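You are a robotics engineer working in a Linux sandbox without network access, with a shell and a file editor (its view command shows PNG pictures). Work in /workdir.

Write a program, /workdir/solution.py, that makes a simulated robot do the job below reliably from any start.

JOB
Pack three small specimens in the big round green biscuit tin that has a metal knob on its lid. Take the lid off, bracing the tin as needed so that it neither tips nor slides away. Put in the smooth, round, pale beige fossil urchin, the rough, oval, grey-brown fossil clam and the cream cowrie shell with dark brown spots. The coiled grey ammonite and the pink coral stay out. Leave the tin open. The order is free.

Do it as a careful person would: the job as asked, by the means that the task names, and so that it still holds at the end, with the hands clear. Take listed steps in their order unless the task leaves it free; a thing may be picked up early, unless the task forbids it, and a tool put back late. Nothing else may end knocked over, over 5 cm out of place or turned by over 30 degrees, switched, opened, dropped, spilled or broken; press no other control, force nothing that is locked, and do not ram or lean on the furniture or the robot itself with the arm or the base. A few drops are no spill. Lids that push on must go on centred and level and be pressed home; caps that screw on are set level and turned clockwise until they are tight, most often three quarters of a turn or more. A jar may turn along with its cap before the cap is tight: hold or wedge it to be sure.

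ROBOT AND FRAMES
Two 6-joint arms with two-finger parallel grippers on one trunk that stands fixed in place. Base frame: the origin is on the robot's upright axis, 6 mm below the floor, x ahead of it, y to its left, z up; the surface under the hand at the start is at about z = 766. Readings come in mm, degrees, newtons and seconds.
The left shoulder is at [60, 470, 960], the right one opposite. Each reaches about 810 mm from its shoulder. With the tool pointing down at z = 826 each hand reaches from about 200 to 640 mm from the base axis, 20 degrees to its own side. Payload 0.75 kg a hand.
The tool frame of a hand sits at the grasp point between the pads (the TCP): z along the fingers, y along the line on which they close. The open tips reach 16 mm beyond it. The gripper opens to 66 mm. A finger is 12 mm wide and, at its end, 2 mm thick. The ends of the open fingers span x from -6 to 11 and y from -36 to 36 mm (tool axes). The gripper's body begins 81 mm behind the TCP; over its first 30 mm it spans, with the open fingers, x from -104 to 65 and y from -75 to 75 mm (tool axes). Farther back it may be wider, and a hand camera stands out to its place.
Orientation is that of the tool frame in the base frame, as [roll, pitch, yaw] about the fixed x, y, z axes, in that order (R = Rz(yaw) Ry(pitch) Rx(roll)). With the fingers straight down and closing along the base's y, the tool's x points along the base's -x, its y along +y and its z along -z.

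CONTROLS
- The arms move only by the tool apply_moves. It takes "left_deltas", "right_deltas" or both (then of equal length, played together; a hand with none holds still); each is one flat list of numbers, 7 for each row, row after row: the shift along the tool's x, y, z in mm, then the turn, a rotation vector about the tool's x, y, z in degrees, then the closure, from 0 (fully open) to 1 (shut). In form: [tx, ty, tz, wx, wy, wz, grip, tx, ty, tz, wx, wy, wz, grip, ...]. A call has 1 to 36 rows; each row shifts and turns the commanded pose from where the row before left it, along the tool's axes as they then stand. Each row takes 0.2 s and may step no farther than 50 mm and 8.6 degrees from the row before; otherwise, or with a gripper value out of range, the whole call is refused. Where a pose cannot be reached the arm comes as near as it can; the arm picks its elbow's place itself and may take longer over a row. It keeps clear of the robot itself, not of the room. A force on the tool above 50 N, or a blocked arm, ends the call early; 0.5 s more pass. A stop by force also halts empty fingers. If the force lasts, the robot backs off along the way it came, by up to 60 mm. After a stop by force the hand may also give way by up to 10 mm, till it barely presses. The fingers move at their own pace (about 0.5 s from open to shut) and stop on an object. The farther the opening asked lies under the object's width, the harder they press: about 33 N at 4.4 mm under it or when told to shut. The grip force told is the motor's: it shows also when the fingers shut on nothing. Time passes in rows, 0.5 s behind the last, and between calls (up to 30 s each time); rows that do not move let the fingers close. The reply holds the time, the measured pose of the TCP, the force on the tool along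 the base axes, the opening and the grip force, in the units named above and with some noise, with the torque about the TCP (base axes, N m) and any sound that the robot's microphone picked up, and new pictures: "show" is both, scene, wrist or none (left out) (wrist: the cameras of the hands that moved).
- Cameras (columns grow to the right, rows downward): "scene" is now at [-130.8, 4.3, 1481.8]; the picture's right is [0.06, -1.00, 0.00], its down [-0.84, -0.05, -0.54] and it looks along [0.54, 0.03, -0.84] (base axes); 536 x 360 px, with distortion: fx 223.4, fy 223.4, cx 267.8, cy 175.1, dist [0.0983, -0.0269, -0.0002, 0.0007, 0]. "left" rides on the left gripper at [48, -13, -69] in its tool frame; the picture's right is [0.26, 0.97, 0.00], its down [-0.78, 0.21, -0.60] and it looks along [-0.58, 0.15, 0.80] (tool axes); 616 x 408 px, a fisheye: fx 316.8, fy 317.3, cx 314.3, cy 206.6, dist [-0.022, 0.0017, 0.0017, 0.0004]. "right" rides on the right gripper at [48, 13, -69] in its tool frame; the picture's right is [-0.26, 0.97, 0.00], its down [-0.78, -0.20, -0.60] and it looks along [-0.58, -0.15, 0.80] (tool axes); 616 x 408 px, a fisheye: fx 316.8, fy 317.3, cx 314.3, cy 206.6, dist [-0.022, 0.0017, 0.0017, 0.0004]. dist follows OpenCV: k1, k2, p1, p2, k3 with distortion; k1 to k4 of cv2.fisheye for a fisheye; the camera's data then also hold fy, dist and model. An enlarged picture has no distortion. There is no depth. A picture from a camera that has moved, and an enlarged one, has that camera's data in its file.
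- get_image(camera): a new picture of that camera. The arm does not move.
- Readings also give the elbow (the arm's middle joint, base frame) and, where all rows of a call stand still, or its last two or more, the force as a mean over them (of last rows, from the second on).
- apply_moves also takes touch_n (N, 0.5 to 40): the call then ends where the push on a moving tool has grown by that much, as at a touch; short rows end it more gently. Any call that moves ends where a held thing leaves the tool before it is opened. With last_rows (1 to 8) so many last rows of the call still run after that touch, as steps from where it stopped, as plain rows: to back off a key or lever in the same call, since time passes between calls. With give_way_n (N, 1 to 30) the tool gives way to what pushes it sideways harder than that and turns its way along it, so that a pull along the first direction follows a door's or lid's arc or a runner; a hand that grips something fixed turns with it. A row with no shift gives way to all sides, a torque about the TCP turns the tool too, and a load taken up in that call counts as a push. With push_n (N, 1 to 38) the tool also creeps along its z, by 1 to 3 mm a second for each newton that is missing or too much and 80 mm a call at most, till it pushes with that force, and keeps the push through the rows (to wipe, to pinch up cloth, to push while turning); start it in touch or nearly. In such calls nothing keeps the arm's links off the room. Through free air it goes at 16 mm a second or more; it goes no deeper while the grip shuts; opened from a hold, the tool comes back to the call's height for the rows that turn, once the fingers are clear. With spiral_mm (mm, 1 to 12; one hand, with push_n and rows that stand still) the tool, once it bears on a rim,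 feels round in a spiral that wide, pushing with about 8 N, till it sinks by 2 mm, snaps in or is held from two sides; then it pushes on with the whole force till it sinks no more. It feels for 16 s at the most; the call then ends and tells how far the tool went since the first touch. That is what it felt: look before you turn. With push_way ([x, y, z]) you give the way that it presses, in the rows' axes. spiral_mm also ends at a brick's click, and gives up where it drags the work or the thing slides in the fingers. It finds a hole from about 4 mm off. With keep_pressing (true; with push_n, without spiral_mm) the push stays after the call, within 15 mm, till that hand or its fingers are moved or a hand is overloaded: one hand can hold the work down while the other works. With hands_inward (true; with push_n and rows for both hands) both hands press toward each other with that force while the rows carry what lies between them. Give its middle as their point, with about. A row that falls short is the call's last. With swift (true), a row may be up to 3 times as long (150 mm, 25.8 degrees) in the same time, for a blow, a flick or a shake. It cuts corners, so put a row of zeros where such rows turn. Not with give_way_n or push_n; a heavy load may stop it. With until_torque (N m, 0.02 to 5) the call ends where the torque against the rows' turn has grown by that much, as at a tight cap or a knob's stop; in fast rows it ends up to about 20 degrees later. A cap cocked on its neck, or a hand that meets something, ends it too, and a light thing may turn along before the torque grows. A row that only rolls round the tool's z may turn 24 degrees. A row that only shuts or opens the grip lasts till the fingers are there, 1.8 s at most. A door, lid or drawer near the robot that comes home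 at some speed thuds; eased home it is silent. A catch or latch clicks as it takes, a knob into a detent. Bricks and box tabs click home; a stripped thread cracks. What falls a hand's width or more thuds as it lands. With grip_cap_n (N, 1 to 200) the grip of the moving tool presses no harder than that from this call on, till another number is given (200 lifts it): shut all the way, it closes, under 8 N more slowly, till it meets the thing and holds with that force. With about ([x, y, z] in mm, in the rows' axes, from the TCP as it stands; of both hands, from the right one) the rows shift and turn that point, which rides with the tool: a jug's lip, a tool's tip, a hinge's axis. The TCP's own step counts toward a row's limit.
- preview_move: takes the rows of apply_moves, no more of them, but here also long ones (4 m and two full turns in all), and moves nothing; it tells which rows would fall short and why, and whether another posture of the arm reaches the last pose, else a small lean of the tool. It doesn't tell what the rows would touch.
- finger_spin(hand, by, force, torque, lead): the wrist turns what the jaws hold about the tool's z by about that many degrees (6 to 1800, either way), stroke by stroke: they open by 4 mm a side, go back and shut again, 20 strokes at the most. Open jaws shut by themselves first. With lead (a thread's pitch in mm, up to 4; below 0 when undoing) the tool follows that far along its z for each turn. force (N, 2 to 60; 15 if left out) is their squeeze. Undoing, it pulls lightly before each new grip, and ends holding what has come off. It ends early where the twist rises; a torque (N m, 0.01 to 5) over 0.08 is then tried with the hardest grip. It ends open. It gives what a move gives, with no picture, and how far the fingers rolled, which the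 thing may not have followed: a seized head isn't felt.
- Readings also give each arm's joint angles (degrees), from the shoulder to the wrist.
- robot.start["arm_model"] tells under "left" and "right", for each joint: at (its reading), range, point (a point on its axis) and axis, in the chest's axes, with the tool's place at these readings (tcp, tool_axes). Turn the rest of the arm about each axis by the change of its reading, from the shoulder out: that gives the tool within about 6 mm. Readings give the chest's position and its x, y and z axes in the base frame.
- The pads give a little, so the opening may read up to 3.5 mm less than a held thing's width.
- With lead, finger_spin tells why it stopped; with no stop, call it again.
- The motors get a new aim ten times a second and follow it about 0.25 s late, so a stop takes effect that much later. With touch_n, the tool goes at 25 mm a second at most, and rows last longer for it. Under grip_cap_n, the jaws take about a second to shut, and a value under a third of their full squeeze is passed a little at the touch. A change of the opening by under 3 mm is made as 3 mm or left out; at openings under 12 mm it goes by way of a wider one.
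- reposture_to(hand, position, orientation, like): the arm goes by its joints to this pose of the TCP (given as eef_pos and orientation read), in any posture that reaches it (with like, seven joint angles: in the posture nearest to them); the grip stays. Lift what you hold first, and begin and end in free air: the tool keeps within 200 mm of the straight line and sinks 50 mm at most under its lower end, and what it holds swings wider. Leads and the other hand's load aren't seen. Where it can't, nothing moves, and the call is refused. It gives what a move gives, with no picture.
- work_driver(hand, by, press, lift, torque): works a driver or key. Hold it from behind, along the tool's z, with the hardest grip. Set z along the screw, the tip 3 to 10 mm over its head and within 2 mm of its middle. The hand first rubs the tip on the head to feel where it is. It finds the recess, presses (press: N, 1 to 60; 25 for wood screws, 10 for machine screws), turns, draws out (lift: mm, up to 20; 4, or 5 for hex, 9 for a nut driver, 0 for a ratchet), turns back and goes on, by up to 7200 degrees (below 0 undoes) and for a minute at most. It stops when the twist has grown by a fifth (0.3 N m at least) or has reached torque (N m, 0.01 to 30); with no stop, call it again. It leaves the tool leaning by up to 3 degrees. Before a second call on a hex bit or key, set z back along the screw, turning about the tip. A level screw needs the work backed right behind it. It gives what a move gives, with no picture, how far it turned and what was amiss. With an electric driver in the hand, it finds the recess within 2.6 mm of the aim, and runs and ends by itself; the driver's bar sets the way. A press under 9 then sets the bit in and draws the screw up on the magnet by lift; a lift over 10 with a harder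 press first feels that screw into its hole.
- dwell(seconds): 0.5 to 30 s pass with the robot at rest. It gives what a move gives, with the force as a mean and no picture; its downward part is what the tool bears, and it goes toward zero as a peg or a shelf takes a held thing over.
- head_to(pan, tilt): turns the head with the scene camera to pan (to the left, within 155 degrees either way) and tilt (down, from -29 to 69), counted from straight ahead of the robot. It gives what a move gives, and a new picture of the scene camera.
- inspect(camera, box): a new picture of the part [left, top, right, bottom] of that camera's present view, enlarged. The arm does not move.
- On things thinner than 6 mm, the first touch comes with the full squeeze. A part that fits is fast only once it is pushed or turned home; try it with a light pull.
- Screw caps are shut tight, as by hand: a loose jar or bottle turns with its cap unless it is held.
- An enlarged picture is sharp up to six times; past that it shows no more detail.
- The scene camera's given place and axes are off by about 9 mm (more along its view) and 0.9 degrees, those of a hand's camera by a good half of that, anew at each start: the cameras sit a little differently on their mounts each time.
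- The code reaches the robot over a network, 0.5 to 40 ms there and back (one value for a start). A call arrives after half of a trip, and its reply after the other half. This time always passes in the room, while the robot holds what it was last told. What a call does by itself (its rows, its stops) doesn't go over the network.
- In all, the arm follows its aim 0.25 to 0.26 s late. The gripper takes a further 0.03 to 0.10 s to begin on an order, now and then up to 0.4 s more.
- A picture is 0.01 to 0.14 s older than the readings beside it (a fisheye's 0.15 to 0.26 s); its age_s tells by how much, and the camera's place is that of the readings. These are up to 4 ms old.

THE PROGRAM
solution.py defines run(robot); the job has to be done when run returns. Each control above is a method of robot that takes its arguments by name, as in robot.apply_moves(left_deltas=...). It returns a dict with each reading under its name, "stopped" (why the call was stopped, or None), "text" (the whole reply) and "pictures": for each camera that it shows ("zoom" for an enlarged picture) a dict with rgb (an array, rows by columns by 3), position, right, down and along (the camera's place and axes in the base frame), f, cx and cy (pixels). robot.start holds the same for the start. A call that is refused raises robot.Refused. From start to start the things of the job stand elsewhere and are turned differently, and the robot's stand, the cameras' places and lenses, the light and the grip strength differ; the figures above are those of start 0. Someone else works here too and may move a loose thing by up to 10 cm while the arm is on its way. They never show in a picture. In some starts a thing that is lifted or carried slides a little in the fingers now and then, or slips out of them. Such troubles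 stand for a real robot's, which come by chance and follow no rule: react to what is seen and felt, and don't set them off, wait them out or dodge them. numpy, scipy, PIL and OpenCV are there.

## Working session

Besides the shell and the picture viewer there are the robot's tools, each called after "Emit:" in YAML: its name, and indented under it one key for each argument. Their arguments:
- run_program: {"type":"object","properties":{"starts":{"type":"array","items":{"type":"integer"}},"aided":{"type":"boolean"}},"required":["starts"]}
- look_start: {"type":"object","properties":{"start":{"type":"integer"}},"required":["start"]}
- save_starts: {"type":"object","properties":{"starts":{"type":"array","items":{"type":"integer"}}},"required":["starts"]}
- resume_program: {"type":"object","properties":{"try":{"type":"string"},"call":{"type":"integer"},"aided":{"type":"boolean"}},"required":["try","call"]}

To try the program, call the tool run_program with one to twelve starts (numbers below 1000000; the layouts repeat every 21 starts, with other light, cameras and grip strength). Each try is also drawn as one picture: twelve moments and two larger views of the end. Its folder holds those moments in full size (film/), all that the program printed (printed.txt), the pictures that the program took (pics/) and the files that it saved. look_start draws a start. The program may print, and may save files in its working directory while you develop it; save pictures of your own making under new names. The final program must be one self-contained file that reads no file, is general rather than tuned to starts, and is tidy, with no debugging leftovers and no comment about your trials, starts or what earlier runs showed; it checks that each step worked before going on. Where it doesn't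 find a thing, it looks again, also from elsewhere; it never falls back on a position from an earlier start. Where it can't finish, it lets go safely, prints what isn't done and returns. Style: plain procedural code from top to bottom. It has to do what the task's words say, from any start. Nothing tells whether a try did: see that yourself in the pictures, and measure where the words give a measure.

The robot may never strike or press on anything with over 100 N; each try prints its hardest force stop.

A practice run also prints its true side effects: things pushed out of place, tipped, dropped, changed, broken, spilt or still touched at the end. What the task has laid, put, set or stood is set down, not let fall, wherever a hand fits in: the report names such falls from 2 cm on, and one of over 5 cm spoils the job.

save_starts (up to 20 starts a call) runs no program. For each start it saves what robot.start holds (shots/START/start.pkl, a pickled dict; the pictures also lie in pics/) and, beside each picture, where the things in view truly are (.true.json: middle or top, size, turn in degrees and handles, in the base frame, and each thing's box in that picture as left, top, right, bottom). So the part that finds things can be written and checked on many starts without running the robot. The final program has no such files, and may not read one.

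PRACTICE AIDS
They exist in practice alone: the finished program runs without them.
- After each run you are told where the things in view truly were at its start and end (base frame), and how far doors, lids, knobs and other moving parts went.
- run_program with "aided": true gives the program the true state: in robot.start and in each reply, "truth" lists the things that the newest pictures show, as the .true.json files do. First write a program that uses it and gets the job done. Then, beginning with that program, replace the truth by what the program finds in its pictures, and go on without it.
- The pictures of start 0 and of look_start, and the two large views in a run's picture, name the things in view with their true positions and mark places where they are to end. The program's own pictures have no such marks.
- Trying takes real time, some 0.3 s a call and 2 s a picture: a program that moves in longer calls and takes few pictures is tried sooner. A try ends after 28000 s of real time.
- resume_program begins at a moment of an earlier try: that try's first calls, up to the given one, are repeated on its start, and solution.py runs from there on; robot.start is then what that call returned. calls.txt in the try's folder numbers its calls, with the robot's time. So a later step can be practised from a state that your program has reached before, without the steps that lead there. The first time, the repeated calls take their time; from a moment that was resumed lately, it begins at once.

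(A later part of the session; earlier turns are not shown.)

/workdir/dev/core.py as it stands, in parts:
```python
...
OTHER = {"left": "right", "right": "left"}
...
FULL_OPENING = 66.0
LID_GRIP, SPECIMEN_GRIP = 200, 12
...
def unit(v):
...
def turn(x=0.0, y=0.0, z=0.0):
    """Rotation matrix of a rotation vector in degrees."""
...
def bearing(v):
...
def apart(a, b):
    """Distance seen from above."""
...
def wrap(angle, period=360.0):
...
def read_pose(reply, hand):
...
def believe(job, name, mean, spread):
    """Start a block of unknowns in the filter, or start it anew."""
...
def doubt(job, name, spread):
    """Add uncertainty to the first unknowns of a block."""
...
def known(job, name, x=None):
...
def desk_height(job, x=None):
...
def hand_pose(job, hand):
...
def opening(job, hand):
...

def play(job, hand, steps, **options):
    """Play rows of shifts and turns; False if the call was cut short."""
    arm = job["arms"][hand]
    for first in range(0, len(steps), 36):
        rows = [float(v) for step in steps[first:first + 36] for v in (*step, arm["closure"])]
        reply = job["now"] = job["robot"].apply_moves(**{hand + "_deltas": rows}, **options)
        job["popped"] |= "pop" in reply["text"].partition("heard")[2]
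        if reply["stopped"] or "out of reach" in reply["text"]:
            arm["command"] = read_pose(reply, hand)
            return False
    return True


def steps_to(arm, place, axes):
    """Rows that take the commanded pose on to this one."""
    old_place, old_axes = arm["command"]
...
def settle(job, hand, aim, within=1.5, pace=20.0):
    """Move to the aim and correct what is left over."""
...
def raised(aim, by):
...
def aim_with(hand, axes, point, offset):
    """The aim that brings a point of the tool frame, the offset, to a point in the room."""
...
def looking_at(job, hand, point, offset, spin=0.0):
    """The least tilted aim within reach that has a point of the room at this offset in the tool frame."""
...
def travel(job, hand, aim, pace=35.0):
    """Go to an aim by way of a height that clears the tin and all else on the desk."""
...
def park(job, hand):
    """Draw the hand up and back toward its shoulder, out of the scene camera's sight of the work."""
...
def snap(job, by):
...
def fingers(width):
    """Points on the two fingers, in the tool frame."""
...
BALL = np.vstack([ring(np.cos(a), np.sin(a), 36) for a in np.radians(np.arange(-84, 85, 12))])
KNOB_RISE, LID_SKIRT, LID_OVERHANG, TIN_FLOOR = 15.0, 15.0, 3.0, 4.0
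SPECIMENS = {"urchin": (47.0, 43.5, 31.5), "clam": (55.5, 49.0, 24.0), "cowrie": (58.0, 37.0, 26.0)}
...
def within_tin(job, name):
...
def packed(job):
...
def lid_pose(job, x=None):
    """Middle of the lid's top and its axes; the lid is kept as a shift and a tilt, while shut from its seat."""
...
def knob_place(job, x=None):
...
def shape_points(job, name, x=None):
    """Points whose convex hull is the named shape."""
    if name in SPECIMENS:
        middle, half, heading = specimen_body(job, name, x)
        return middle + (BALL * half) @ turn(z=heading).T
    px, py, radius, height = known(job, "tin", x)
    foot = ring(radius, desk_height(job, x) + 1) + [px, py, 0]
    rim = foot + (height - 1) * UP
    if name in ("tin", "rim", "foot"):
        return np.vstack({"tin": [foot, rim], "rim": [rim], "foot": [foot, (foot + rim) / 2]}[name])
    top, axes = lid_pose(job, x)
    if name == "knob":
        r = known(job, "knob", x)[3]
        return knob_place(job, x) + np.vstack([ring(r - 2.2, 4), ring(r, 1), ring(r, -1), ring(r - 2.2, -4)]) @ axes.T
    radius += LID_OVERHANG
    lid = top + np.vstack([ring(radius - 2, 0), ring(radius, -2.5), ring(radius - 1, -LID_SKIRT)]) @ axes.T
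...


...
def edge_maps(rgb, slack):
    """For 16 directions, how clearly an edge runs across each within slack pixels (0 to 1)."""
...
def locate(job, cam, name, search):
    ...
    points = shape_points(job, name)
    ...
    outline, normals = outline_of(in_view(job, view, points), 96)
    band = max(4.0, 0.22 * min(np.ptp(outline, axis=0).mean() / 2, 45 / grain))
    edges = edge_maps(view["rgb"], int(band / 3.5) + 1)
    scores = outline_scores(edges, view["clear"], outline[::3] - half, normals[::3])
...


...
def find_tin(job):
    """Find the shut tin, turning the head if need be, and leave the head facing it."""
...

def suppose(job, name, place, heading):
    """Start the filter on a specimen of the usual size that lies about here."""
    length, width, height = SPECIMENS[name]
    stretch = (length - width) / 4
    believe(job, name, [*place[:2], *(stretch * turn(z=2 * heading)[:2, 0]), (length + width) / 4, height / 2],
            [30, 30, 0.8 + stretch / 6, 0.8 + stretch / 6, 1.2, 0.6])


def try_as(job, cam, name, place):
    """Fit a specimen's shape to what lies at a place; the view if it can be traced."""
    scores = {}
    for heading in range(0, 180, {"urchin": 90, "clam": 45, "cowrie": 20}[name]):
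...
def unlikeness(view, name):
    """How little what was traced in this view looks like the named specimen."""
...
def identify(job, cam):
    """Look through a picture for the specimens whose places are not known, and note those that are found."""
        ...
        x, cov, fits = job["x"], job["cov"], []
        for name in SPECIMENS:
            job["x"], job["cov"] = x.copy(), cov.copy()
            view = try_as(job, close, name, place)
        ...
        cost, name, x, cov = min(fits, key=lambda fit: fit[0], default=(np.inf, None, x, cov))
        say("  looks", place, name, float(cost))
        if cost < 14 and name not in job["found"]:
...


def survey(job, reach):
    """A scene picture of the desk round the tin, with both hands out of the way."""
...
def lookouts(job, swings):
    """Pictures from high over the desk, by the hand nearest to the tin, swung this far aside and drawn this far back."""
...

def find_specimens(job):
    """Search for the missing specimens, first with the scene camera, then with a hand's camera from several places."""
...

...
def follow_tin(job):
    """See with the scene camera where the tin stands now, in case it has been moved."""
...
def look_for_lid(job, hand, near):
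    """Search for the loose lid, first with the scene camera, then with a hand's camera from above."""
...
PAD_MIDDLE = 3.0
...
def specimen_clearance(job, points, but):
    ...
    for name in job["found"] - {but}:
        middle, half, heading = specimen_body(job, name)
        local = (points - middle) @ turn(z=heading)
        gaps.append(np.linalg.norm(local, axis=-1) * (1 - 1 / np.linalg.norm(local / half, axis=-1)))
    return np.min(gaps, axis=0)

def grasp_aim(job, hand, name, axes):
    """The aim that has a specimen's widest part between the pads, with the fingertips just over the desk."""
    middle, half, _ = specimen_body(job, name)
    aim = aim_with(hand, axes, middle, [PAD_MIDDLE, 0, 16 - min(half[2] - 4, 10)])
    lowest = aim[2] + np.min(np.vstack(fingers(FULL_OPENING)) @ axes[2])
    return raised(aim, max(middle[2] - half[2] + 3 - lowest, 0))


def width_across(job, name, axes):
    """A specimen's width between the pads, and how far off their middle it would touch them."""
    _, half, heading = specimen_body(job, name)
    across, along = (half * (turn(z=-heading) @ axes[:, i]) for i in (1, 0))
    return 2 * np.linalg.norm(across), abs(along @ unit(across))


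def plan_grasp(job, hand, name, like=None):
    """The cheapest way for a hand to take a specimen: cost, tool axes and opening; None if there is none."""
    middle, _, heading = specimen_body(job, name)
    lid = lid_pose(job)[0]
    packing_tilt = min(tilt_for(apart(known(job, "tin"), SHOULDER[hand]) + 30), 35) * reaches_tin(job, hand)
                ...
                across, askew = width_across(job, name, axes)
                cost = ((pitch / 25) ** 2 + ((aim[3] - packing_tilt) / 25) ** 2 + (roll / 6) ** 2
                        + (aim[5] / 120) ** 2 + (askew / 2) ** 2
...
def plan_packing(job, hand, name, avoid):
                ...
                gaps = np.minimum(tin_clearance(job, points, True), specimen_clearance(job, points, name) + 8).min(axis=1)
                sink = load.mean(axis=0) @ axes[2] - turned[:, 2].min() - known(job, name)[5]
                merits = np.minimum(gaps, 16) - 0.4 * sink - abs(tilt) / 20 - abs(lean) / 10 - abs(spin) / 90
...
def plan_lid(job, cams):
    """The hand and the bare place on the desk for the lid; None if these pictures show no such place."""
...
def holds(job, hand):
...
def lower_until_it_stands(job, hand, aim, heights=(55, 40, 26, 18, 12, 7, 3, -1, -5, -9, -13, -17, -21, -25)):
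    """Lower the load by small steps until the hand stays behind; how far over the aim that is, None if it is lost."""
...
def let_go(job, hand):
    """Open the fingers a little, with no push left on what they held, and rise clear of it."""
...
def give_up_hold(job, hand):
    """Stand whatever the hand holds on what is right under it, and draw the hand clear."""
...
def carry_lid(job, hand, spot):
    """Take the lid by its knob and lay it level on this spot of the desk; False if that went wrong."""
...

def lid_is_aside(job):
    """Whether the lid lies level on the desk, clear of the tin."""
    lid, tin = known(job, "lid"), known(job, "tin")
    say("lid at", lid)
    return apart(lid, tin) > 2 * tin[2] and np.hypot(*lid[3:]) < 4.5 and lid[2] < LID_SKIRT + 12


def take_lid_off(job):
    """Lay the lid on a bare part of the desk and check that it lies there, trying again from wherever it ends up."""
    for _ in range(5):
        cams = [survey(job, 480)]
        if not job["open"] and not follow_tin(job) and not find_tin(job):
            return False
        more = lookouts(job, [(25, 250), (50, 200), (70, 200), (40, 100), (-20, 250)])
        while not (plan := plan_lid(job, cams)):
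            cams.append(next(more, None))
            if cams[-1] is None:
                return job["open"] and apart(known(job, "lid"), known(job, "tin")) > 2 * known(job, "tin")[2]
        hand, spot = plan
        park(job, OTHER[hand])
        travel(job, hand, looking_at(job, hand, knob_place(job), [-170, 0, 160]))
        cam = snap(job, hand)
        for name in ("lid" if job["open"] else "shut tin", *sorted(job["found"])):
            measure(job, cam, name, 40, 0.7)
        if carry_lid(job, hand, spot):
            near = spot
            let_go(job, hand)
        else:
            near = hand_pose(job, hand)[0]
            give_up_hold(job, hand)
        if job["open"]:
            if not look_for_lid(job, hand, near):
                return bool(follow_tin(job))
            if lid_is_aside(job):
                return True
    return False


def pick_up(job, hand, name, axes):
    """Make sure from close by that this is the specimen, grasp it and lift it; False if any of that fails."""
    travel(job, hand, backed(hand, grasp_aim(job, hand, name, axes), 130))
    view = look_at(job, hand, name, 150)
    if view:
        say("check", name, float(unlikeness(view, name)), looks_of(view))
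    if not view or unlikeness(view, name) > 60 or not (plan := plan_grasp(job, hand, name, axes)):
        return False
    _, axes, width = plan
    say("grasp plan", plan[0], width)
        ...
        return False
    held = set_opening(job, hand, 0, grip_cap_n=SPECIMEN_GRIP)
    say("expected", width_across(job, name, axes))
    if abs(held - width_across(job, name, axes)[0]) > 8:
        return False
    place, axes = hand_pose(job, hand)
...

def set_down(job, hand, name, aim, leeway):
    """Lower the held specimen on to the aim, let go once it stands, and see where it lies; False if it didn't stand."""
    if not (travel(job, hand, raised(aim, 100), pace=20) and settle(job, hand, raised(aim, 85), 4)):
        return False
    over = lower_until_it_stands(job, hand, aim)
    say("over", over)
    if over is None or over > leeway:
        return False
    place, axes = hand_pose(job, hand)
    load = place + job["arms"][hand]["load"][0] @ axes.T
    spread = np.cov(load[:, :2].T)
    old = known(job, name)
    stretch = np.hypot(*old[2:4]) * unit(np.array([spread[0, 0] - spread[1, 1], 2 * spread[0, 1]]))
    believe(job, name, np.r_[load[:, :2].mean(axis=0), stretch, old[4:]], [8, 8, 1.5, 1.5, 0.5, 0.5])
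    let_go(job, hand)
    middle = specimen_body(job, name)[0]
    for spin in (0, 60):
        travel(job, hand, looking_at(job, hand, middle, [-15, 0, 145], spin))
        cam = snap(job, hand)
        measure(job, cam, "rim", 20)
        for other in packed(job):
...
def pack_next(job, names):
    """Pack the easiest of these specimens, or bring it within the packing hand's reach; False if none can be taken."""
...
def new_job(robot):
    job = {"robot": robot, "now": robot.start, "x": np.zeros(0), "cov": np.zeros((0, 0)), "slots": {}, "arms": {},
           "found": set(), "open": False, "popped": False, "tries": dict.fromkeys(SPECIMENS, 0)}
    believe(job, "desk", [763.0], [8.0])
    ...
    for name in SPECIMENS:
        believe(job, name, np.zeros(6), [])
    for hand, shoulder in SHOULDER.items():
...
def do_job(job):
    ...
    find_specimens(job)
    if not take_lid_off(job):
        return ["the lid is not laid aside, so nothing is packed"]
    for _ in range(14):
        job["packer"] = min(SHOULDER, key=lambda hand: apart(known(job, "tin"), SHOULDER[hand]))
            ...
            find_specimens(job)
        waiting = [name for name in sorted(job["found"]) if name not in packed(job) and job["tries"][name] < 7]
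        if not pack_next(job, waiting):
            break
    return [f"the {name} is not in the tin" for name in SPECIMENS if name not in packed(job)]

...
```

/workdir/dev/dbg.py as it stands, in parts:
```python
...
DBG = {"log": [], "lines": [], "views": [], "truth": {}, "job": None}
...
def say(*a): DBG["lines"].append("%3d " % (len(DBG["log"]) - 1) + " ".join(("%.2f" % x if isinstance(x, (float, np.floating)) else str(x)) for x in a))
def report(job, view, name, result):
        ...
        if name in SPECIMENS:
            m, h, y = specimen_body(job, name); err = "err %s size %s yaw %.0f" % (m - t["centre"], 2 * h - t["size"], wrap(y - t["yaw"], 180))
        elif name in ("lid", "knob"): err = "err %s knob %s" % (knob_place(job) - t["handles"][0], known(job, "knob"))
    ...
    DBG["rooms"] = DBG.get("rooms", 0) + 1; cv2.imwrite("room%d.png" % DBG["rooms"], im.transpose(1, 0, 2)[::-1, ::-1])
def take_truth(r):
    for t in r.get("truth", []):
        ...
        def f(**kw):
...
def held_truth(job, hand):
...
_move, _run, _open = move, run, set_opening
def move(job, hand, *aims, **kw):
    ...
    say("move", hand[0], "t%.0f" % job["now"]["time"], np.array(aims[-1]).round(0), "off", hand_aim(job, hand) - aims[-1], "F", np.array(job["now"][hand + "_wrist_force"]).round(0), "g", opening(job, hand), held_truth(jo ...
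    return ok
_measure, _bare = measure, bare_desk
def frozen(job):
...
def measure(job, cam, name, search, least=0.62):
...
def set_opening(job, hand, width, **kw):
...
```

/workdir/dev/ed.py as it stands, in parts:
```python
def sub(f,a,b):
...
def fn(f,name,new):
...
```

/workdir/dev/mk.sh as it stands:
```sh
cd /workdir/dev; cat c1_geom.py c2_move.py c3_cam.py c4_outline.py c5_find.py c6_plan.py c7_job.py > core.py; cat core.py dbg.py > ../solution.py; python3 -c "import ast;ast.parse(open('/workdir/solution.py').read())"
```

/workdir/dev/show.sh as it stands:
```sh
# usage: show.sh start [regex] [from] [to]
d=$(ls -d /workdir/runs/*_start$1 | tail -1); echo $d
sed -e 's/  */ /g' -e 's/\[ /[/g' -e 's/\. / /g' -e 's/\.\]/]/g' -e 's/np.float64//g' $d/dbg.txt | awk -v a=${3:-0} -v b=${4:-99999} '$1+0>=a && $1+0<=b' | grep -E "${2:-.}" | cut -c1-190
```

View /tmp/a.png

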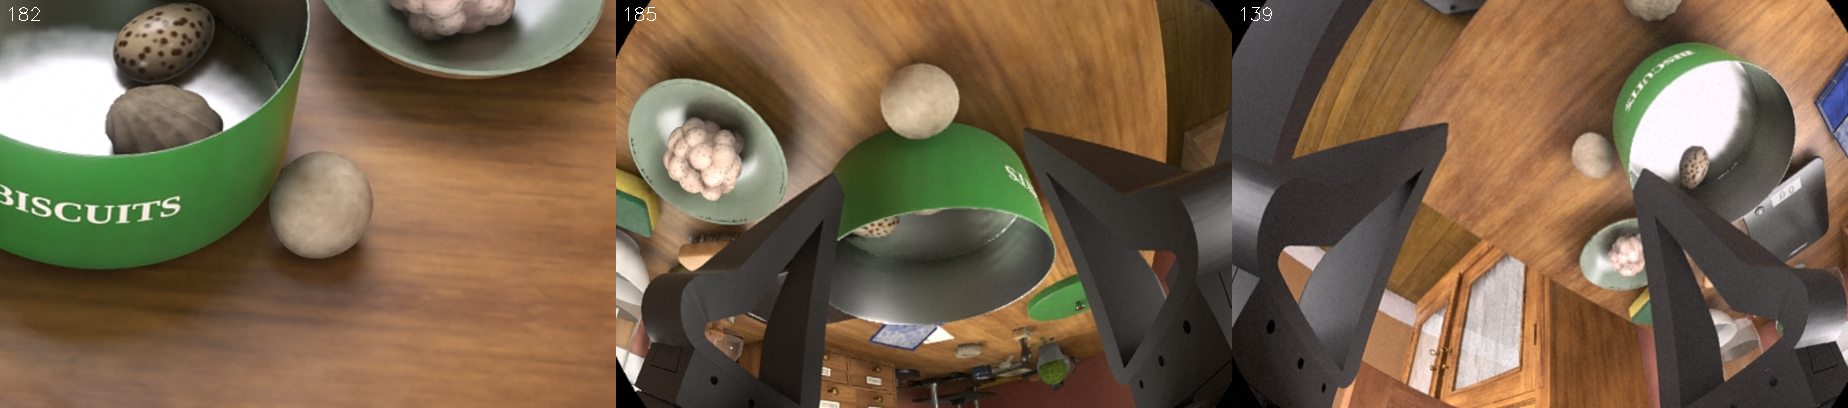

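```bash
cd /workdir/dev; cp -r /workdir/dev /workdir/dev_bak1; python3 - <<'E'
from ed import *
# ---- moving
fn('c2_move.py','play','''
def play(job, hand, steps, **options):
    """Play rows of shifts and turns; False if the call was cut short.  Fingers that lost their load get time to shut."""
    arm = job["arms"][hand]
    for first in range(0, len(steps), 36):
        rows = [float(v) for step in steps[first:first + 36] for v in (*step, arm["closure"])]
        reply = job["now"] = job["robot"].apply_moves(**{hand + "_deltas": rows}, **options)
        job["popped"] |= "pop" in reply["text"].partition("heard")[2]
        if "left the tool" in (reply["stopped"] or ""):
            job["now"] = dict(job["robot"].dwell(seconds=1.5), stopped=reply["stopped"])
        if reply["stopped"] or "out of reach" in reply["text"]:
            arm["command"] = read_pose(reply, hand)
            return False
    return True
''')
# ---- shapes
fn('c4_outline.py','specimen_body','''
def ground_under(job, name, x=None):
    return desk_height(job, x) + TIN_FLOOR * within_tin(job, name)


def specimen_body(job, name, x=None):
    """A specimen's middle, and the symmetric matrix that stretches a unit ball to its form."""
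    px, py, cos, sin, radius, half_height, tip_x, tip_y, lift = known(job, name, x)
    form = np.array([[radius + cos, sin, tip_x], [sin, radius - cos, tip_y], [tip_x, tip_y, half_height]])
    return np.array([px, py, ground_under(job, name, x) + lift + np.linalg.norm(form[2])]), form
''')
sub('c4_outline.py','''        middle, half, heading = specimen_body(job, name, x)
        return middle + (BALL * half) @ turn(z=heading).T''','''        middle, form = specimen_body(job, name, x)
        return middle + BALL @ form''')
sub('c4_outline.py','''    band = max(4.0, 0.22 * min(np.ptp(outline, axis=0).mean() / 2, 45 / grain))
    edges = edge_maps(view["rgb"], int(band / 3.5) + 1)''','''    unsure = np.sqrt(np.diag(job["cov"])[job["slots"][name][2:8]].max()) / grain if name in SPECIMENS else 0
    band = max(4.0, 0.22 * min(np.ptp(outline, axis=0).mean() / 2, 45 / grain), 2.3 * unsure)
    edges = edge_maps(view["rgb"], int(max(band / 3.5, 0.9 * unsure)) + 1)''')
fn('c5_find.py','suppose','''
def suppose(job, name, place, heading):
    """Start the filter on a specimen of the usual size that lies about here; once handled, it may lie any way up."""
    length, width, height = SPECIMENS[name]
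    stretch = (length - width) / 4
    believe(job, name, [*place[:2], *(stretch * turn(z=2 * heading)[:2, 0]), (length + width) / 4, height / 2, 0, 0, 0],
            [30, 30, 0.8 + stretch / 6, 0.8 + stretch / 6, 1.2, 0.6])
    if name in job["handled"]:
        job["x"][job["slots"][name][4:6]] += [-0.7, 1.5]
        doubt(job, name, [0, 0, 1.5, 1.5, 1.3, 2.8, 2.8, 2.8, 4])
''')
sub('c5_find.py','''        for name in SPECIMENS:
            job["x"], job["cov"] = x.copy(), cov.copy()''','''        for name in sorted(set(SPECIMENS) - set(packed(job))):
            job["x"], job["cov"] = x.copy(), cov.copy()''')
sub('c5_find.py','''        say("  looks", place, name, float(cost))''','''        say("  looks", place, name, float(cost), [(f[1], round(float(f[0]))) for f in fits], nearest_truth(place))''')
fn('c5_find.py','find_specimens','''
def look_into_tin(job, hand, point, distance, spin):
    """A picture from over a point on the tin's floor, with the rim and what is known to lie inside measured anew."""
    travel(job, hand, looking_at(job, hand, np.r_[point[:2], desk_height(job) + 18], [-15, 0, distance], spin))
    cam = snap(job, hand)
    measure(job, cam, "rim", 20)
    for name in packed(job):
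        doubt(job, name, [3, 3])
        measure(job, cam, name, 15, 0.68)
    return cam


def search_pictures(job):
    """Pictures of all the places where a specimen may lie: by the scene camera, then by a hand's camera."""
    cam = survey(job, 380)
    follow_tin(job)
    yield cam
    for spin in (0, 70, -70) if job["handled"] else ():
        yield look_into_tin(job, job["packer"], known(job, "tin"), 160, spin)
    yield from lookouts(job, [(0, 110), (25, 280), (0, 300), (-22, 220), (45, 280), (22, 80), (-18, 60), (50, 130), (0, 0)])


def find_specimens(job):
    for cam in search_pictures(job):
        identify(job, cam)
        if len(job["found"]) == len(SPECIMENS):
            break
''')
# ---- plans
sub('c6_plan.py','''        middle, half, heading = specimen_body(job, name)
        local = (points - middle) @ turn(z=heading)
        gaps.append(np.linalg.norm(local, axis=-1) * (1 - 1 / np.linalg.norm(local / half, axis=-1)))''','''        middle, form = specimen_body(job, name)
        radii = np.linalg.norm((points - middle) @ np.linalg.inv(form), axis=-1)
        gaps.append(np.linalg.norm(points - middle, axis=-1) * (1 - 1 / radii))''')
fn('c6_plan.py','grasp_aim','''
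def grasp_aim(job, hand, name, axes):
    """The aim that has a specimen's widest part between the pads, with the fingertips just over the desk."""
    middle, form = specimen_body(job, name)
    half_height = np.linalg.norm(form[2])
    aim = aim_with(hand, axes, middle, [PAD_MIDDLE, 0, 16 - min(half_height - 4, 10)])
    lowest = aim[2] + np.min(np.vstack(fingers(FULL_OPENING)) @ axes[2])
    return raised(aim, max(max(middle[2] - half_height, ground_under(job, name)) + 3 - lowest, 0))
''')
fn('c6_plan.py','width_across','''
def width_across(job, name, axes):
    """A specimen's width between the pads, and how far off their middle it would touch them."""
    form = specimen_body(job, name)[1]
    touch = form @ unit(form @ axes[:, 1]) @ axes
    return 2 * touch[1], np.hypot(touch[0], touch[2])
''')
sub('c6_plan.py','''    middle, _, heading = specimen_body(job, name)
    lid = lid_pose(job)[0]''','''    heading, lid = bearing(known(job, name)[2:4]) / 2, lid_pose(job)[0]''')
sub('c6_plan.py','(roll / 6) ** 2','(roll / 8) ** 2')
sub('c6_plan.py','- known(job, name)[5]','- SPECIMENS[name][2] / 2')
# ---- job
sub('c7_job.py','''    held = set_opening(job, hand, 0, grip_cap_n=SPECIMEN_GRIP)
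''','''    held = set_opening(job, hand, 0, grip_cap_n=SPECIMEN_GRIP)
    job["handled"].add(name)
    job["set down"].discard(name)
''')
fn('c7_job.py','set_down','''
def set_down(job, hand, name, aim, leeway):
    """Lower the held specimen on to the aim, let go once it stands, and see where it lies; False if it didn't stand."""
    if not (travel(job, hand, raised(aim, 100), pace=20) and settle(job, hand, raised(aim, 85), 4)):
        return False
    over = lower_until_it_stands(job, hand, aim)
    say("over", over)
    if over is None or over > leeway:
        return False
    place, axes = hand_pose(job, hand)
    load = place + job["arms"][hand]["load"][0] @ axes.T
    suppose(job, name, load.mean(axis=0), bearing(np.linalg.eigh(np.cov(load[:, :2].T))[1][:, 1]))
    let_go(job, hand)
    job["set down"].add(name)
    for spin in (0, 60):
        if measure(job, look_into_tin(job, hand, known(job, name), 145, spin), name, 25, 0.68):
            job["found"].add(name)
            break
    return True
''')
sub('c7_job.py','''           "found": set(), "open": False, "popped": False, "tries": dict.fromkeys(SPECIMENS, 0)}''','''           "open": False, "popped": False, "found": set(), "handled": set(), "set down": set(),
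           "tries": dict.fromkeys(SPECIMENS, 0)}''')
sub('c7_job.py','believe(job, name, np.zeros(6), [])','believe(job, name, np.zeros(9), [])')
sub('c7_job.py','''        waiting = [name for name in sorted(job["found"]) if name not in packed(job) and job["tries"][name] < 7]
        if not pack_next(job, waiting):''','''        waiting = job["found"] - (job["set down"] & set(packed(job)))
        if not pack_next(job, [name for name in sorted(waiting) if job["tries"][name] < 7]):''')
sub('c7_job.py','unlikeness(view, name) > 60','unlikeness(view, name) > 40')
fn('c7_job.py','lid_is_aside','''
def lid_is_aside(job):
    """Whether the lid lies level on the desk, clear of the tin."""
    lid, tin = known(job, "lid"), known(job, "tin")
    say("lid at", lid)
    return job["open"] and apart(lid, tin) > 2 * tin[2] and np.hypot(*lid[3:]) < 8 and lid[2] < LID_SKIRT + 12
''')
fn('c7_job.py','take_lid_off','''
def take_lid_off(job):
    """Lay the lid on a bare part of the desk and check that it lies there, trying again from wherever it ends up."""
    for _ in range(6):
        cams = [survey(job, 480)]
        if not job["open"] and not follow_tin(job) and not find_tin(job):
            return False
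        more = lookouts(job, [(25, 250), (50, 200), (70, 200), (40, 100), (-20, 250)])
        while not (plan := plan_lid(job, cams)):
            cams.append(next(more, None))
            if cams[-1] is None:
                return False
        hand, spot = plan
        park(job, OTHER[hand])
        travel(job, hand, looking_at(job, hand, knob_place(job), [-170, 0, 160]))
        cam = snap(job, hand)
        for name in ("lid" if job["open"] else "shut tin", *sorted(job["found"])):
            measure(job, cam, name, 40, 0.7)
        laid = carry_lid(job, hand, spot)
        near = hand_pose(job, hand)[0]
        if laid:
            let_go(job, hand)
        else:
            give_up_hold(job, hand)
        if job["open"] and not look_for_lid(job, hand, near):
            believe(job, "lid", np.r_[spot, LID_SKIRT, 0, 0], [])
            return laid
        if laid and lid_is_aside(job):
            return True
    return False


def tin_is_open(job):
    """Whether the lid is off and the scene camera shows the tin's whole rim."""
    tin = known(job, "tin")
    if not job["open"] or apart(known(job, "lid"), tin) < 1.7 * tin[2]:
        return False
    view = measure(job, survey(job, 200), "rim", 60)
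    say("rim", view and view["shows"].mean(), view and view["score"])
    return bool(view)
''')
sub('c7_job.py','''    if not take_lid_off(job):
        return ["the lid is not laid aside, so nothing is packed"]
''','''    undone = [] if take_lid_off(job) else ["the lid is not laid aside"]
    if not tin_is_open(job) and undone:
        return undone + ["nothing is packed"]
''')
sub('c7_job.py','''    return [f"the {name} is not in the tin" for name in SPECIMENS if name not in packed(job)]''','''    undone += [f"the {name} fell into the tin and was not set down" for name in packed(job) if name not in job["set down"]]
    return undone + [f"the {name} is not in the tin" for name in SPECIMENS if name not in packed(job)]''')
# ---- harness
sub('dbg.py','''            m, h, y = specimen_body(job, name); err = "err %s size %s yaw %.0f" % (m - t["centre"], 2 * h - t["size"], wrap(y - t["yaw"], 180))''','''            m, f = specimen_body(job, name); err = "err %s size %s lift %.1f tilt %s" % (m - t["centre"], 2 * np.linalg.eigvalsh(f)[::-1] - t["size"], known(job, name)[8], t["tilt"])''')
sub('dbg.py','''def take_truth(r):''','''def nearest_truth(place):
    c = [(apart(t["centre"], place), n, t["tilt"]) for n, t in DBG["truth"].items() if n.split()[-1] in ("urchin", "clam", "shell", "coral", "ammonite")]
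    return "TRUE %s %.0f tilt %s" % (min(c)[1], min(c)[0], min(c)[2]) if c and min(c)[0] < 30 else ""
def take_truth(r):''')
sub('dbg.py','''    return ok
_measure''','''    return inject(job, hand, aims) and ok
FAULTS = 2
def inject(job, hand, aims):
    rng = DBG.setdefault("rng", np.random.default_rng(int(abs(job["robot"].start["left_eef_pos"][0] * 1000 + job["robot"].start["right_eef_pos"][1] * 70))))
    if not FAULTS or not holds(job, hand) or DBG.get("faults", 0) >= FAULTS: return True
    high = hand_pose(job, hand)[0][2] - desk_height(job)
    if job["arms"][hand]["load"] and high > 100 and rng.random() < .3:
        DBG["faults"] = DBG.get("faults", 0) + 1
        say("!! INJECT", held_truth(job, hand))
        _open(job, hand, opening(job, hand) + 5); _open(job, hand, 0); play(job, hand, [np.zeros(6)] * 5)
        return False
    return True
_measure''')
fn('c1_geom.py','wrap','')
E
bash mk.sh; python3 lint.py core.py | grep -v "unused local"
```

```text
UNDEFINED measure report
UNDEFINED identify say
UNDEFINED identify nearest_truth
UNDEFINED foot_in_picture say
UNDEFINED bare_desk note_room
UNDEFINED plan_packing say
UNDEFINED plan_lid say
UNDEFINED approach say
UNDEFINED lid_is_aside say
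UNDEFINED tin_is_open say
UNDEFINED pick_up say
UNDEFINED set_down say
UNDEFINED pack_next say
UNDEFINED do_job say
unused globals {'run'}
long lines []
```

Emit:
run_program:
  starts: [23,7,20,17,4,11]
  aided: true

```text
start 23: the program ran to its end; ended at 351 s after 219 calls; force stops 0; side effects: fossil urchin was dropped, not set down; cowrie was dropped, not set down; fossil urchin was let fall 11 cm into its place; cowrie shell was let fall 8 cm into its place; picture: runs/015_start23/film.png
truly, at the start (base frame, mm): round tin middle [525.0, 87.0, 800.0], turned -84.0 degrees; fossil urchin middle [291.0, 45.0, 774.0], turned 161.0 degrees; fossil clam middle [375.0, 132.0, 770.0], turned 70.0 degrees; cowrie shell middle [381.0, 290.0, 770.0], turned 3.0 degrees; lid middle [525.0, 87.0, 846.0], turned -84.0 degrees; pink coral middle [638.0, -85.0, 785.0], turned -54.0 degrees; specimen dish middle [637.0, -83.0, 774.0], turned -84.0 degrees; right table drawer middle [467.0, 212.0, 668.0], slid to 0.0 (shut 0.0, open 290.0)
truly, at the end (base frame, mm): round tin middle [521.0, 89.0, 800.0], turned -85.0 degrees; fossil urchin middle [483.0, 83.0, 779.0], turned -26.0 degrees; fossil clam middle [535.0, 117.0, 774.0], turned 71.0 degrees; cowrie shell middle [533.0, 54.0, 774.0], turned -34.0 degrees; door bolt middle [425.0, -405.0, 1030.0], slid to 0.0 (shut 0.0, open 18.0); lid middle [410.0, 474.0, 774.0], turned -44.0 degrees
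truly, parts that move: right table drawer slides from 0 (shut) to 290 (open) mm: 0 at the start, 0 to 0 on the way, 0 at the end; door bolt slides from 0 (shut) to 18 (open) mm: 0 at the start, 0 to 0 on the way, 0 at the end; specimen scale tare button slides from 0 (shut) to 2 (open) mm: -0 at the start, -0 to -0 on the way, -0 at the end; ink pad lid turns from 0 (shut) to 172 (open) degrees: 155.6 at the start, 155.6 to 155.6 on the way, 155.6 at the end
Done.

start 7: the program ran to its end; ended at 534 s after 308 calls; force stops 0; side effects: cowrie was dropped, not set down; cowrie shell was let fall 8 cm into its place; picture: runs/015_start7/film.png
truly, at the start (base frame, mm): round tin middle [570.0, 17.0, 802.0], turned -86.0 degrees; fossil urchin middle [427.0, -27.0, 775.0], turned 166.0 degrees; fossil clam middle [347.0, -14.0, 771.0], turned 98.0 degrees; cowrie shell middle [442.0, 164.0, 773.0], turned -83.0 degrees; lid middle [570.0, 17.0, 848.0], turned -86.0 degrees; door bolt middle [457.0, -472.0, 1033.0], slid to 0.0 (shut 0.0, open 18.0); right table drawer middle [515.0, 143.0, 670.0], slid to 0.0 (shut 0.0, open 290.0); pink coral middle [678.0, -158.0, 788.0], turned -56.0 degrees; specimen dish middle [677.0, -156.0, 776.0], turned -86.0 degrees
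truly, at the end (base frame, mm): round tin middle [567.0, 19.0, 802.0], turned -86.0 degrees; fossil urchin middle [627.0, -19.0, 779.0], turned 122.0 degrees; fossil clam middle [615.0, 26.0, 775.0], turned 154.0 degrees; cowrie shell middle [604.0, 84.0, 776.0], turned 134.0 degrees; door bolt middle [457.0, -472.0, 1033.0], slid to 0.0 (shut 0.0, open 18.0); lid middle [438.0, 356.0, 777.0], turned -61.0 degrees
truly, parts that move: door bolt slides from 0 (shut) to 18 (open) mm: 0 at the start, 0 to 0 on the way, 0 at the end; right table drawer slides from 0 (shut) to 290 (open) mm: 0 at the start, 0 to 0 on the way, 0 at the end; specimen scale tare button slides from 0 (shut) to 2 (open) mm: -0 at the start, -0 to -0 on the way, -0 at the end; ink pad lid turns from 0 (shut) to 172 (open) degrees: 159.1 at the start, 159.1 to 159.1 on the way, 159.1 at the end
Not done: the cowrie is not in the tin.

start 20: the program ran to its end; ended at 521 s after 326 calls; force stops 0; side effects: none; picture: runs/015_start20/film.png
truly, at the start (base frame, mm): round tin middle [476.0, -115.0, 806.0], turned -90.0 degrees; fossil urchin middle [322.0, -55.0, 779.0], turned -138.0 degrees; fossil clam middle [389.0, 33.0, 775.0], turned 87.0 degrees; cowrie shell middle [379.0, 135.0, 777.0], turned 145.0 degrees; lid middle [476.0, -115.0, 852.0], turned -90.0 degrees; pink coral middle [571.0, -297.0, 790.0], turned -60.0 degrees; specimen dish middle [570.0, -295.0, 779.0], turned -90.0 degrees; ink pad middle [612.0, 119.0, 770.0], turned -81.0 degrees
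truly, at the end (base frame, mm): round tin middle [475.0, -117.0, 806.0], turned -90.0 degrees; fossil urchin middle [513.0, -117.0, 783.0], turned 142.0 degrees; fossil clam middle [457.0, -132.0, 779.0], turned 31.0 degrees; cowrie shell middle [489.0, -67.0, 781.0], turned 68.0 degrees; lid middle [360.0, -323.0, 781.0], turned -105.0 degrees
truly, parts that move: specimen scale tare button slides from 0 (shut) to 2 (open) mm: -0 at the start, -0 to -0 on the way, -0 at the end; ink pad lid turns from 0 (shut) to 172 (open) degrees: 160.7 at the start, 160.7 to 160.7 on the way, 160.7 at the end
Done.

start 17: the program ran to its end; ended at 511 s after 323 calls; force stops 0; side effects: fossil urchin was dropped, not set down; fossil urchin was let fall 10 cm into its place; picture: runs/015_start17/film.png
truly, at the start (base frame, mm): round tin middle [563.0, -697.0, 807.0], turned -133.0 degrees; fossil urchin middle [390.0, -557.0, 780.0], turned -170.0 degrees; fossil clam middle [507.0, -426.0, 776.0], turned 66.0 degrees; cowrie shell middle [602.0, -477.0, 777.0], turned 31.0 degrees; lid middle [563.0, -697.0, 852.0], turned -133.0 degrees
truly, at the end (base frame, mm): round tin middle [563.0, -694.0, 807.0], turned -132.0 degrees; fossil urchin middle [559.0, -731.0, 784.0], turned 101.0 degrees; fossil clam middle [560.0, -671.0, 780.0], turned 6.0 degrees; cowrie shell middle [619.0, -699.0, 781.0], turned 2.0 degrees
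truly, parts that move: right table drawer slides from 0 (shut) to 290 (open) mm: 0 at the start, 0 to 0 on the way, 0 at the end; ink pad lid turns from 0 (shut) to 172 (open) degrees: 167.7 at the start, 167.7 to 167.7 on the way, 167.7 at the end; specimen scale tare button slides from 0 (shut) to 2 (open) mm: -0 at the start, -0 to -0 on the way, -0 at the end
Done.

start 4: the program ran to its end; ended at 329 s after 219 calls; force stops 0; side effects: fossil clam was dropped, not set down; fossil clam was let fall 15 cm into its place; picture: runs/015_start4/film.png
truly, at the start (base frame, mm): round tin middle [490.0, 59.0, 811.0], turned -87.0 degrees; fossil urchin middle [334.0, -109.0, 784.0], turned 14.0 degrees; fossil clam middle [292.0, 54.0, 780.0], turned 22.0 degrees; cowrie shell middle [423.0, 237.0, 781.0], turned -127.0 degrees; lid middle [490.0, 59.0, 856.0], turned -87.0 degrees; ink pad middle [610.0, 301.0, 775.0], turned -78.0 degrees; pink coral middle [596.0, -117.0, 796.0], turned -57.0 degrees; specimen dish middle [595.0, -115.0, 784.0], turned -87.0 degrees; ink pad lid middle [682.0, 317.0, 796.0], turned to 152.1 degrees (shut 0.0, open 172.0); rubber stamp middle [528.0, 592.0, 807.0], turned -87.0 degrees; ammonite label card middle [688.0, 436.0, 769.0], turned -98.0 degrees; specimen scale tare button middle [682.0, 81.0, 787.0], slid to -0.0 (shut 0.0, open 2.0)
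truly, at the end (base frame, mm): round tin middle [488.0, 60.0, 811.0], turned -87.0 degrees; fossil urchin middle [490.0, 14.0, 788.0], turned 35.0 degrees; fossil clam middle [458.0, 110.0, 784.0], turned 94.0 degrees; cowrie shell middle [522.0, -8.0, 785.0], turned -142.0 degrees; door bolt middle [371.0, -429.0, 1041.0], slid to 0.0 (shut 0.0, open 18.0); lid middle [444.0, 439.0, 785.0], turned -47.0 degrees
truly, parts that move: ink pad lid turns from 0 (shut) to 172 (open) degrees: 152.1 at the start, 152.1 to 152.1 on the way, 152.1 at the end; specimen scale tare button slides from 0 (shut) to 2 (open) mm: -0 at the start, -0 to -0 on the way, -0 at the end; door bolt slides from 0 (shut) to 18 (open) mm: 0 at the start, 0 to 0 on the way, 0 at the end
Not done: the clam fell into the tin and was not set down; the cowrie fell into the tin and was not set down.

start 11: the program ran to its end; ended at 466 s after 282 calls; force stops 0; side effects: fossil clam was dropped, not set down; cowrie was dropped, not set down; fossil clam was let fall 10 cm into its place; cowrie shell was let fall 10 cm into its place; picture: runs/015_start11/film.png
truly, at the start (base frame, mm): round tin middle [718.0, 533.0, 801.0], turned -50.0 degrees; fossil urchin middle [738.0, 364.0, 774.0], turned 12.0 degrees; fossil clam middle [621.0, 397.0, 771.0], turned 146.0 degrees; cowrie shell middle [500.0, 599.0, 772.0], turned 111.0 degrees
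truly, at the end (base frame, mm): round tin middle [718.0, 530.0, 801.0], turned -48.0 degrees; fossil urchin middle [748.0, 574.0, 778.0], turned 6.0 degrees; fossil clam middle [778.0, 496.0, 775.0], turned -127.0 degrees; cowrie shell middle [471.0, 630.0, 772.0], turned 50.0 degrees
truly, parts that move: right table drawer slides from 0 (shut) to 290 (open) mm: 0 at the start, 0 to 0 on the way, 0 at the end; specimen scale tare button slides from 0 (shut) to 2 (open) mm: -0 at the start, -0 to -0 on the way, -0 at the end; ink pad lid turns from 0 (shut) to 172 (open) degrees: 165.7 at the start, 165.7 to 165.7 on the way, 165.7 at the end; door bolt slides from 0 (shut) to 18 (open) mm: 0 at the start, 0 to 0 on the way, 0 at the end
Not done: the clam fell into the tin and was not set down; the cowrie is not in the tin.
```

```bash
cd /workdir; for s in 23 17 20 4; do bash dev/show.sh $s '!!|choices| over |TRUE|check|expected' 50 | cut -c1-135 | sed -e 's/(np.float32.*//' ; done
```

```text
/workdir/runs/015_start23
 51 choices [((4.7), 'clam', 'left'), ((13.3), 'clam', 'right'), ((0.4), 'cowrie', 'left'), ((0.4), 'urchin', 'left')]
 53 check cowrie 2.69 
 63 expected ((37.795091519984055), (0.2853057539942591))
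 69 !! INJECT | shell [-5 -1 5] foot 83 tilt 8
 78 looks [551.7 48.1] cowrie 6.40 [('clam', 126), ('cowrie', 6), ('urchin', 186)] TRUE cowrie shell 4 tilt 0
 78 choices [((4.9), 'clam', 'left'), ((13.9), 'clam', 'right'), ((12.1), 'cowrie', 'left'), ((0.4), 'urchin', 'left')]
 80 check urchin 3.32 
 90 expected ((47.60743663208753), (0.9003658998533735))
 92 !! INJECT | urchin [3 -1 4] foot 142 tilt 2
 93 !! None ['heard: thud']
101 looks [369.9 132.3] clam 6.68 [('clam', 7), ('urchin', 28)] TRUE fossil clam 5 tilt 0
102 looks [636.3 -87.3] clam 34.24 [('clam', 34), ('urchin', 85)] TRUE pink coral 3 tilt 0
103 looks [666.9 -81.9] clam 70.17 [('clam', 70), ('urchin', 127)] TRUE pink coral 29 tilt 0
113 looks [471.6 100 ] urchin 3.17 [('clam', 17), ('urchin', 3)] TRUE fossil urchin 1 tilt 150
113 choices [((5.5), 'clam', 'left'), ((14.0), 'clam', 'right'), ((16.3), 'cowrie', 'left'), ((22.4), 'urchin', 'left')]
115 check clam 3.72 
125 expected ((52.273242733485446), (1.7938704384444029))
141 over -3.10
147 choices [((15.3), 'cowrie', 'left'), ((21.5), 'urchin', 'left')]
149 check cowrie 2.64 
161 expected ((38.135796458992075), (5.364748239490174))
178 over -4.60
184 choices [((21.7), 'urchin', 'left')]
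186 check urchin 2.77 
196 expected ((46.42702314609028), (4.567153659979986))
212 over 0.14
/workdir/runs/015_start17
 51 check cowrie 4.12 
 61 expected ((37.65462713244083), (0.8699247324591838))
 78 over -1.09
 84 choices [((0.6), 'clam', 'right'), ((0.1), 'urchin', 'right')]
 86 check urchin 9.23 
 99 looks [449.8 -613.5] urchin 4.44 [('clam', 35), ('urchin', 4)] TRUE fossil urchin 8 tilt 0
 99 choices [((0.6), 'clam', 'right'), ((3.3), 'urchin', 'right')]
101 check clam 1.58 
111 expected ((48.509033009106666), (0.7044996726400957))
119 looks [449.3 -613.2] urchin 4.75 [('clam', 22), ('urchin', 5)] TRUE fossil urchin 8 tilt 0
123 looks [499.7 -417 ] clam 2.62 [('clam', 3), ('urchin', 22)] TRUE fossil clam 6 tilt 0
123 choices [((3.3), 'clam', 'right'), ((3.3), 'urchin', 'right')]
125 check urchin 9.26 
135 expected ((46.567406515063965), (0.04413639631797198))
140 !! INJECT | urchin [7 -2 0] foot 100 tilt 8
141 !! None ['heard: thud']
149 looks [565.9 -739.3] urchin 2.49 [('urchin', 2)] TRUE fossil urchin 10 tilt 0
149 choices [((3.3), 'clam', 'right'), ((7.3), 'urchin', 'right')]
151 check clam 1.78 
161 expected ((48.68720549480888), (1.8507919040442267))
172 looks [499.3 -418.7] clam 2.58 [('clam', 3)] TRUE fossil clam 5 tilt 0
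172 choices [((6.3), 'clam', 'right'), ((7.3), 'urchin', 'right')]
174 check clam 1.44 
184 expected ((48.52106679753941), (1.778489509497566))
195 looks [499.2 -416.9] clam 4.82 [('clam', 5)] TRUE fossil clam 7 tilt 0
195 choices [((9.3), 'clam', 'right'), ((7.3), 'urchin', 'right')]
197 check urchin 1.65 
208 expected ((45.171713084920356), (1.3660915016083195))
210 !! INJECT | urchin [1 -3 12] foot 137 tilt 15
211 !! None ['heard: thud']
222 looks [499.6 -417 ] clam 2.17 [('clam', 2), ('urchin', 24)] TRUE fossil clam 6 tilt 0
228 looks [528.4 -917.4] clam 39.61 [('clam', 40), ('urchin', 115)] TRUE pink coral 28 tilt 0
231 looks [503.3 -712.4] urchin 3.37 [('clam', 15), ('urchin', 3)] TRUE fossil urchin 1 tilt 173
231 choices [((9.3), 'clam', 'right'), ((26.1), 'urchin', 'right')]
233 check clam 1.56 
243 expected ((48.355890969545136), (1.9417073152282613))
244 !! stopped in row 6 (right hand): the held thing left the tool; the commanded pose is now the measured one []
254 looks [505.2 -424.5] clam 2.89 [('clam', 3)] TRUE fossil clam 7 tilt 0
254 choices [((12.6), 'clam', 'right'), ((26.0), 'urchin', 'right')]
256 check clam 1.57 
266 expected ((48.193602017785366), (0.37889092095629856))
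282 over -4.47
288 choices [((27.9), 'urchin', 'right')]
290 check urchin 8.64 
300 expected ((43.55955218896107), (1.4993999795480089))
316 over 0.55
/workdir/runs/015_start20
 56 choices [((1.1), 'clam', 'right'), ((11.7), 'cowrie', 'right'), ((8.0), 'cowrie', 'left'), ((0.1), 'urchin', 'right')]
 58 check urchin 3.96 
 69 looks [385.2 129.7] cowrie 8.45 [('clam', 131), ('cowrie', 8), ('urchin', 175)] TRUE cowrie shell 8 tilt 0
 70 looks [311.4 39.7] urchin 5.40 [('clam', 41), ('cowrie', 194), ('urchin', 5)] TRUE fossil urchin 7 tilt 0
 70 choices [((1.1), 'clam', 'right'), ((11.7), 'cowrie', 'right'), ((8.0), 'cowrie', 'left'), ((3.3), 'urchin', 'right')]
 72 check clam 2.54 
 82 expected ((47.779763162324386), (1.0639147808341496))
 83 !! INJECT | l clam [0 2 9] foot 114 tilt 1
 84 !! None ['heard: thud']
 92 looks [383.7 131.6] cowrie 8.21 [('clam', 127), ('cowrie', 8), ('urchin', 177)] TRUE cowrie shell 6 tilt 0
 93 looks [311.7 39.8] urchin 5.88 [('clam', 36), ('cowrie', 190), ('urchin', 6)] TRUE fossil urchin 8 tilt 0
 95 choices [((4.4), 'clam', 'right'), ((11.7), 'cowrie', 'right'), ((8.0), 'cowrie', 'left'), ((3.3), 'urchin', 'right')]
 97 check urchin 3.38 
107 expected ((46.41419176928516), (1.2241021607596645))
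108 !! stopped in row 7 (right hand): the held thing left the tool; the commanded pose is now the measured one []
115 looks [383.4 131.9] cowrie 7.76 [('clam', 127), ('cowrie', 8), ('urchin', 175)] TRUE cowrie shell 5 tilt 0
116 looks [313.2 7.7] urchin 7.59 [('clam', 36), ('cowrie', 192), ('urchin', 8)] TRUE fossil urchin 8 tilt 0
116 choices [((4.4), 'clam', 'right'), ((11.7), 'cowrie', 'right'), ((8.0), 'cowrie', 'left'), ((6.1), 'urchin', 'right')]
124 looks [383.4 131.9] cowrie 7.64 [('clam', 129), ('cowrie', 8), ('urchin', 171)] TRUE cowrie shell 5 tilt 0
126 looks [313.2 7.7] urchin 5.23 [('clam', 56), ('cowrie', 191), ('urchin', 5)] TRUE fossil urchin 8 tilt 0
127 choices [((6.9), 'clam', 'right'), ((11.7), 'cowrie', 'right'), ((8.0), 'cowrie', 'left'), ((6.1), 'urchin', 'right')]
129 check urchin 2.90 
139 expected ((46.0752415821305), (1.5641141306490165))
141 !! INJECT | urchin [4 2 6] foot 152 tilt 1
142 !! None ['heard: thud']
150 looks [466.2 -127.1] urchin 5.52 [('clam', 17), ('cowrie', 164), ('urchin', 6)] TRUE fossil urchin 6 tilt 0
150 choices [((6.9), 'clam', 'right'), ((11.7), 'cowrie', 'right'), ((8.0), 'cowrie', 'left'), ((9.5), 'urchin', 'right')]
158 looks [383.5 132.1] cowrie 9.51 [('clam', 127), ('cowrie', 10)] TRUE cowrie shell 5 tilt 0
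159 choices [((10.1), 'clam', 'right'), ((11.7), 'cowrie', 'right'), ((8.0), 'cowrie', 'left'), ((9.5), 'urchin', 'right')]
162 check cowrie 8.05 
172 expected ((40.02545795909984), (0.7379749651988171))
185 over 0.71
191 choices [((10.1), 'clam', 'right'), ((3.3), 'cowrie', 'right'), ((9.3), 'urchin', 'right')]
194 check cowrie 2.69 
204 expected ((40.403301975588676), (0.9000420605617581))
218 over 2.68
224 choices [((10.1), 'clam', 'right'), ((10.0), 'urchin', 'right')]
226 check urchin 4.79 
236 expected ((46.245377636585346), (0.9215449776598291))
237 !! stopped in row 6 (right hand): the held thing left the tool; the commanded pose is now the measured one []
244 looks [466.6 -118.1] urchin 4.32 [('urchin', 4)] TRUE fossil urchin 8 tilt 0
244 choices [((10.1), 'clam', 'right'), ((12.7), 'urchin', 'right')]
254 looks [571.1 -305.2] clam 27.35 [('clam', 27)] TRUE pink coral 8 tilt 0
257 looks [394.7 20.6] clam 6.78 [('clam', 7)] TRUE fossil clam 3 tilt 0
257 choices [((12.9), 'clam', 'right'), ((12.7), 'urchin', 'right')]
259 check urchin 3.95 
269 expected ((43.85992026552853), (1.9621044488811283))
285 over -0.10
291 choices [((12.9), 'clam', 'right')]
293 check clam 3.01 
304 expected ((47.619828953797054), (1.661814416882693))
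319 over 3.36
/workdir/runs/015_start4
 50 choices [((1.0), 'clam', 'left'), ((0.8), 'cowrie', 'left'), ((1.2), 'urchin', 'left')]
 52 check cowrie 14.14 
 62 expected ((36.32225572840513), (0.8977566199114553))
 64 !! INJECT | shell [3 -5 3] foot 143 tilt 3
 65 !! None ['heard: thud']
 73 looks [337.4 -106.3] urchin 1.55 [('clam', 25), ('cowrie', 190), ('urchin', 2)] TRUE fossil urchin 4 tilt 0
 74 looks [296 57.5] clam 11.98 [('clam', 12), ('cowrie', 101), ('urchin', 59)] TRUE fossil clam 5 tilt 0
 75 looks [481.4 77.3] None inf [] TRUE cowrie shell 7 tilt 0
 77 looks [598.4 -113.5] clam 37.36 [('clam', 37), ('cowrie', 66), ('urchin', 93)] TRUE pink coral 4 tilt 0
 80 looks [623.6 -127.9] cowrie 41.24 [('clam', 47), ('cowrie', 41), ('urchin', 126)] TRUE pink coral 30 tilt 0
 86 looks [341.3 -106.2] urchin 4.41 [('clam', 18), ('cowrie', 203), ('urchin', 4)] TRUE fossil urchin 8 tilt 0
 86 looks [481.7 75.6] cowrie 8.16 [('cowrie', 8)] TRUE cowrie shell 6 tilt 0
 86 choices [((1.0), 'clam', 'left'), ((3.8), 'cowrie', 'left'), ((1.2), 'urchin', 'left')]
 88 check clam 4.17 
 98 expected ((48.33724266901509), (0.6651742065274316))
100 !! INJECT | l clam [4 -5 5] foot 149 tilt 3
101 !! None ['heard: thud']
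109 looks [505.7 14.9] clam 126.35 [('clam', 126)] TRUE cowrie shell 8 tilt 0
110 looks [336.5 -105.7] urchin 1.50 [('clam', 31), ('urchin', 2)] TRUE fossil urchin 4 tilt 0
112 looks [597.5 -112.9] clam 30.56 [('clam', 31), ('urchin', 89)] TRUE pink coral 4 tilt 0
122 looks [340 -107.4] urchin 5.41 [('clam', 19), ('urchin', 5)] TRUE fossil urchin 6 tilt 0
122 looks [503.8 13.2] clam 116.06 [('clam', 116), ('urchin', 180)] TRUE cowrie shell 6 tilt 0
122 looks [467.8 112.2] clam 9.19 [('clam', 9), ('urchin', 17)] TRUE fossil clam 10 tilt 174
122 choices [((5.9), 'cowrie', 'left'), ((1.2), 'urchin', 'left')]
124 check urchin 6.72 
134 expected ((48.08638087825362), (0.45698508337248944))
147 over 22.71
159 over 7.79
165 choices [((5.5), 'cowrie', 'left')]
174 looks [531.2 -5.5] cowrie 11.56 [('cowrie', 12)] TRUE cowrie shell 10 tilt 0
174 choices [((29.8), 'cowrie', 'left')]
183 looks [531.5 -5.5] cowrie 12.40 [('cowrie', 12)] TRUE cowrie shell 10 tilt 0
183 choices [((33.9), 'cowrie', 'left')]
192 looks [531.8 -5.3] cowrie 12.04 [('cowrie', 12)] TRUE cowrie shell 10 tilt 0
192 choices [((37.0), 'cowrie', 'left')]
201 looks [532 -5.2] cowrie 12.64 [('cowrie', 13)] TRUE cowrie shell 10 tilt 0
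201 choices [((39.7), 'cowrie', 'left')]
203 check cowrie 271.81 
210 looks [532.3 -6.9] cowrie 11.03 [('cowrie', 11)] TRUE cowrie shell 10 tilt 0
210 choices [((42.3), 'cowrie', 'left')]
219 looks [532.5 -6.8] cowrie 12.14 [('cowrie', 12)] TRUE cowrie shell 11 tilt 0
```

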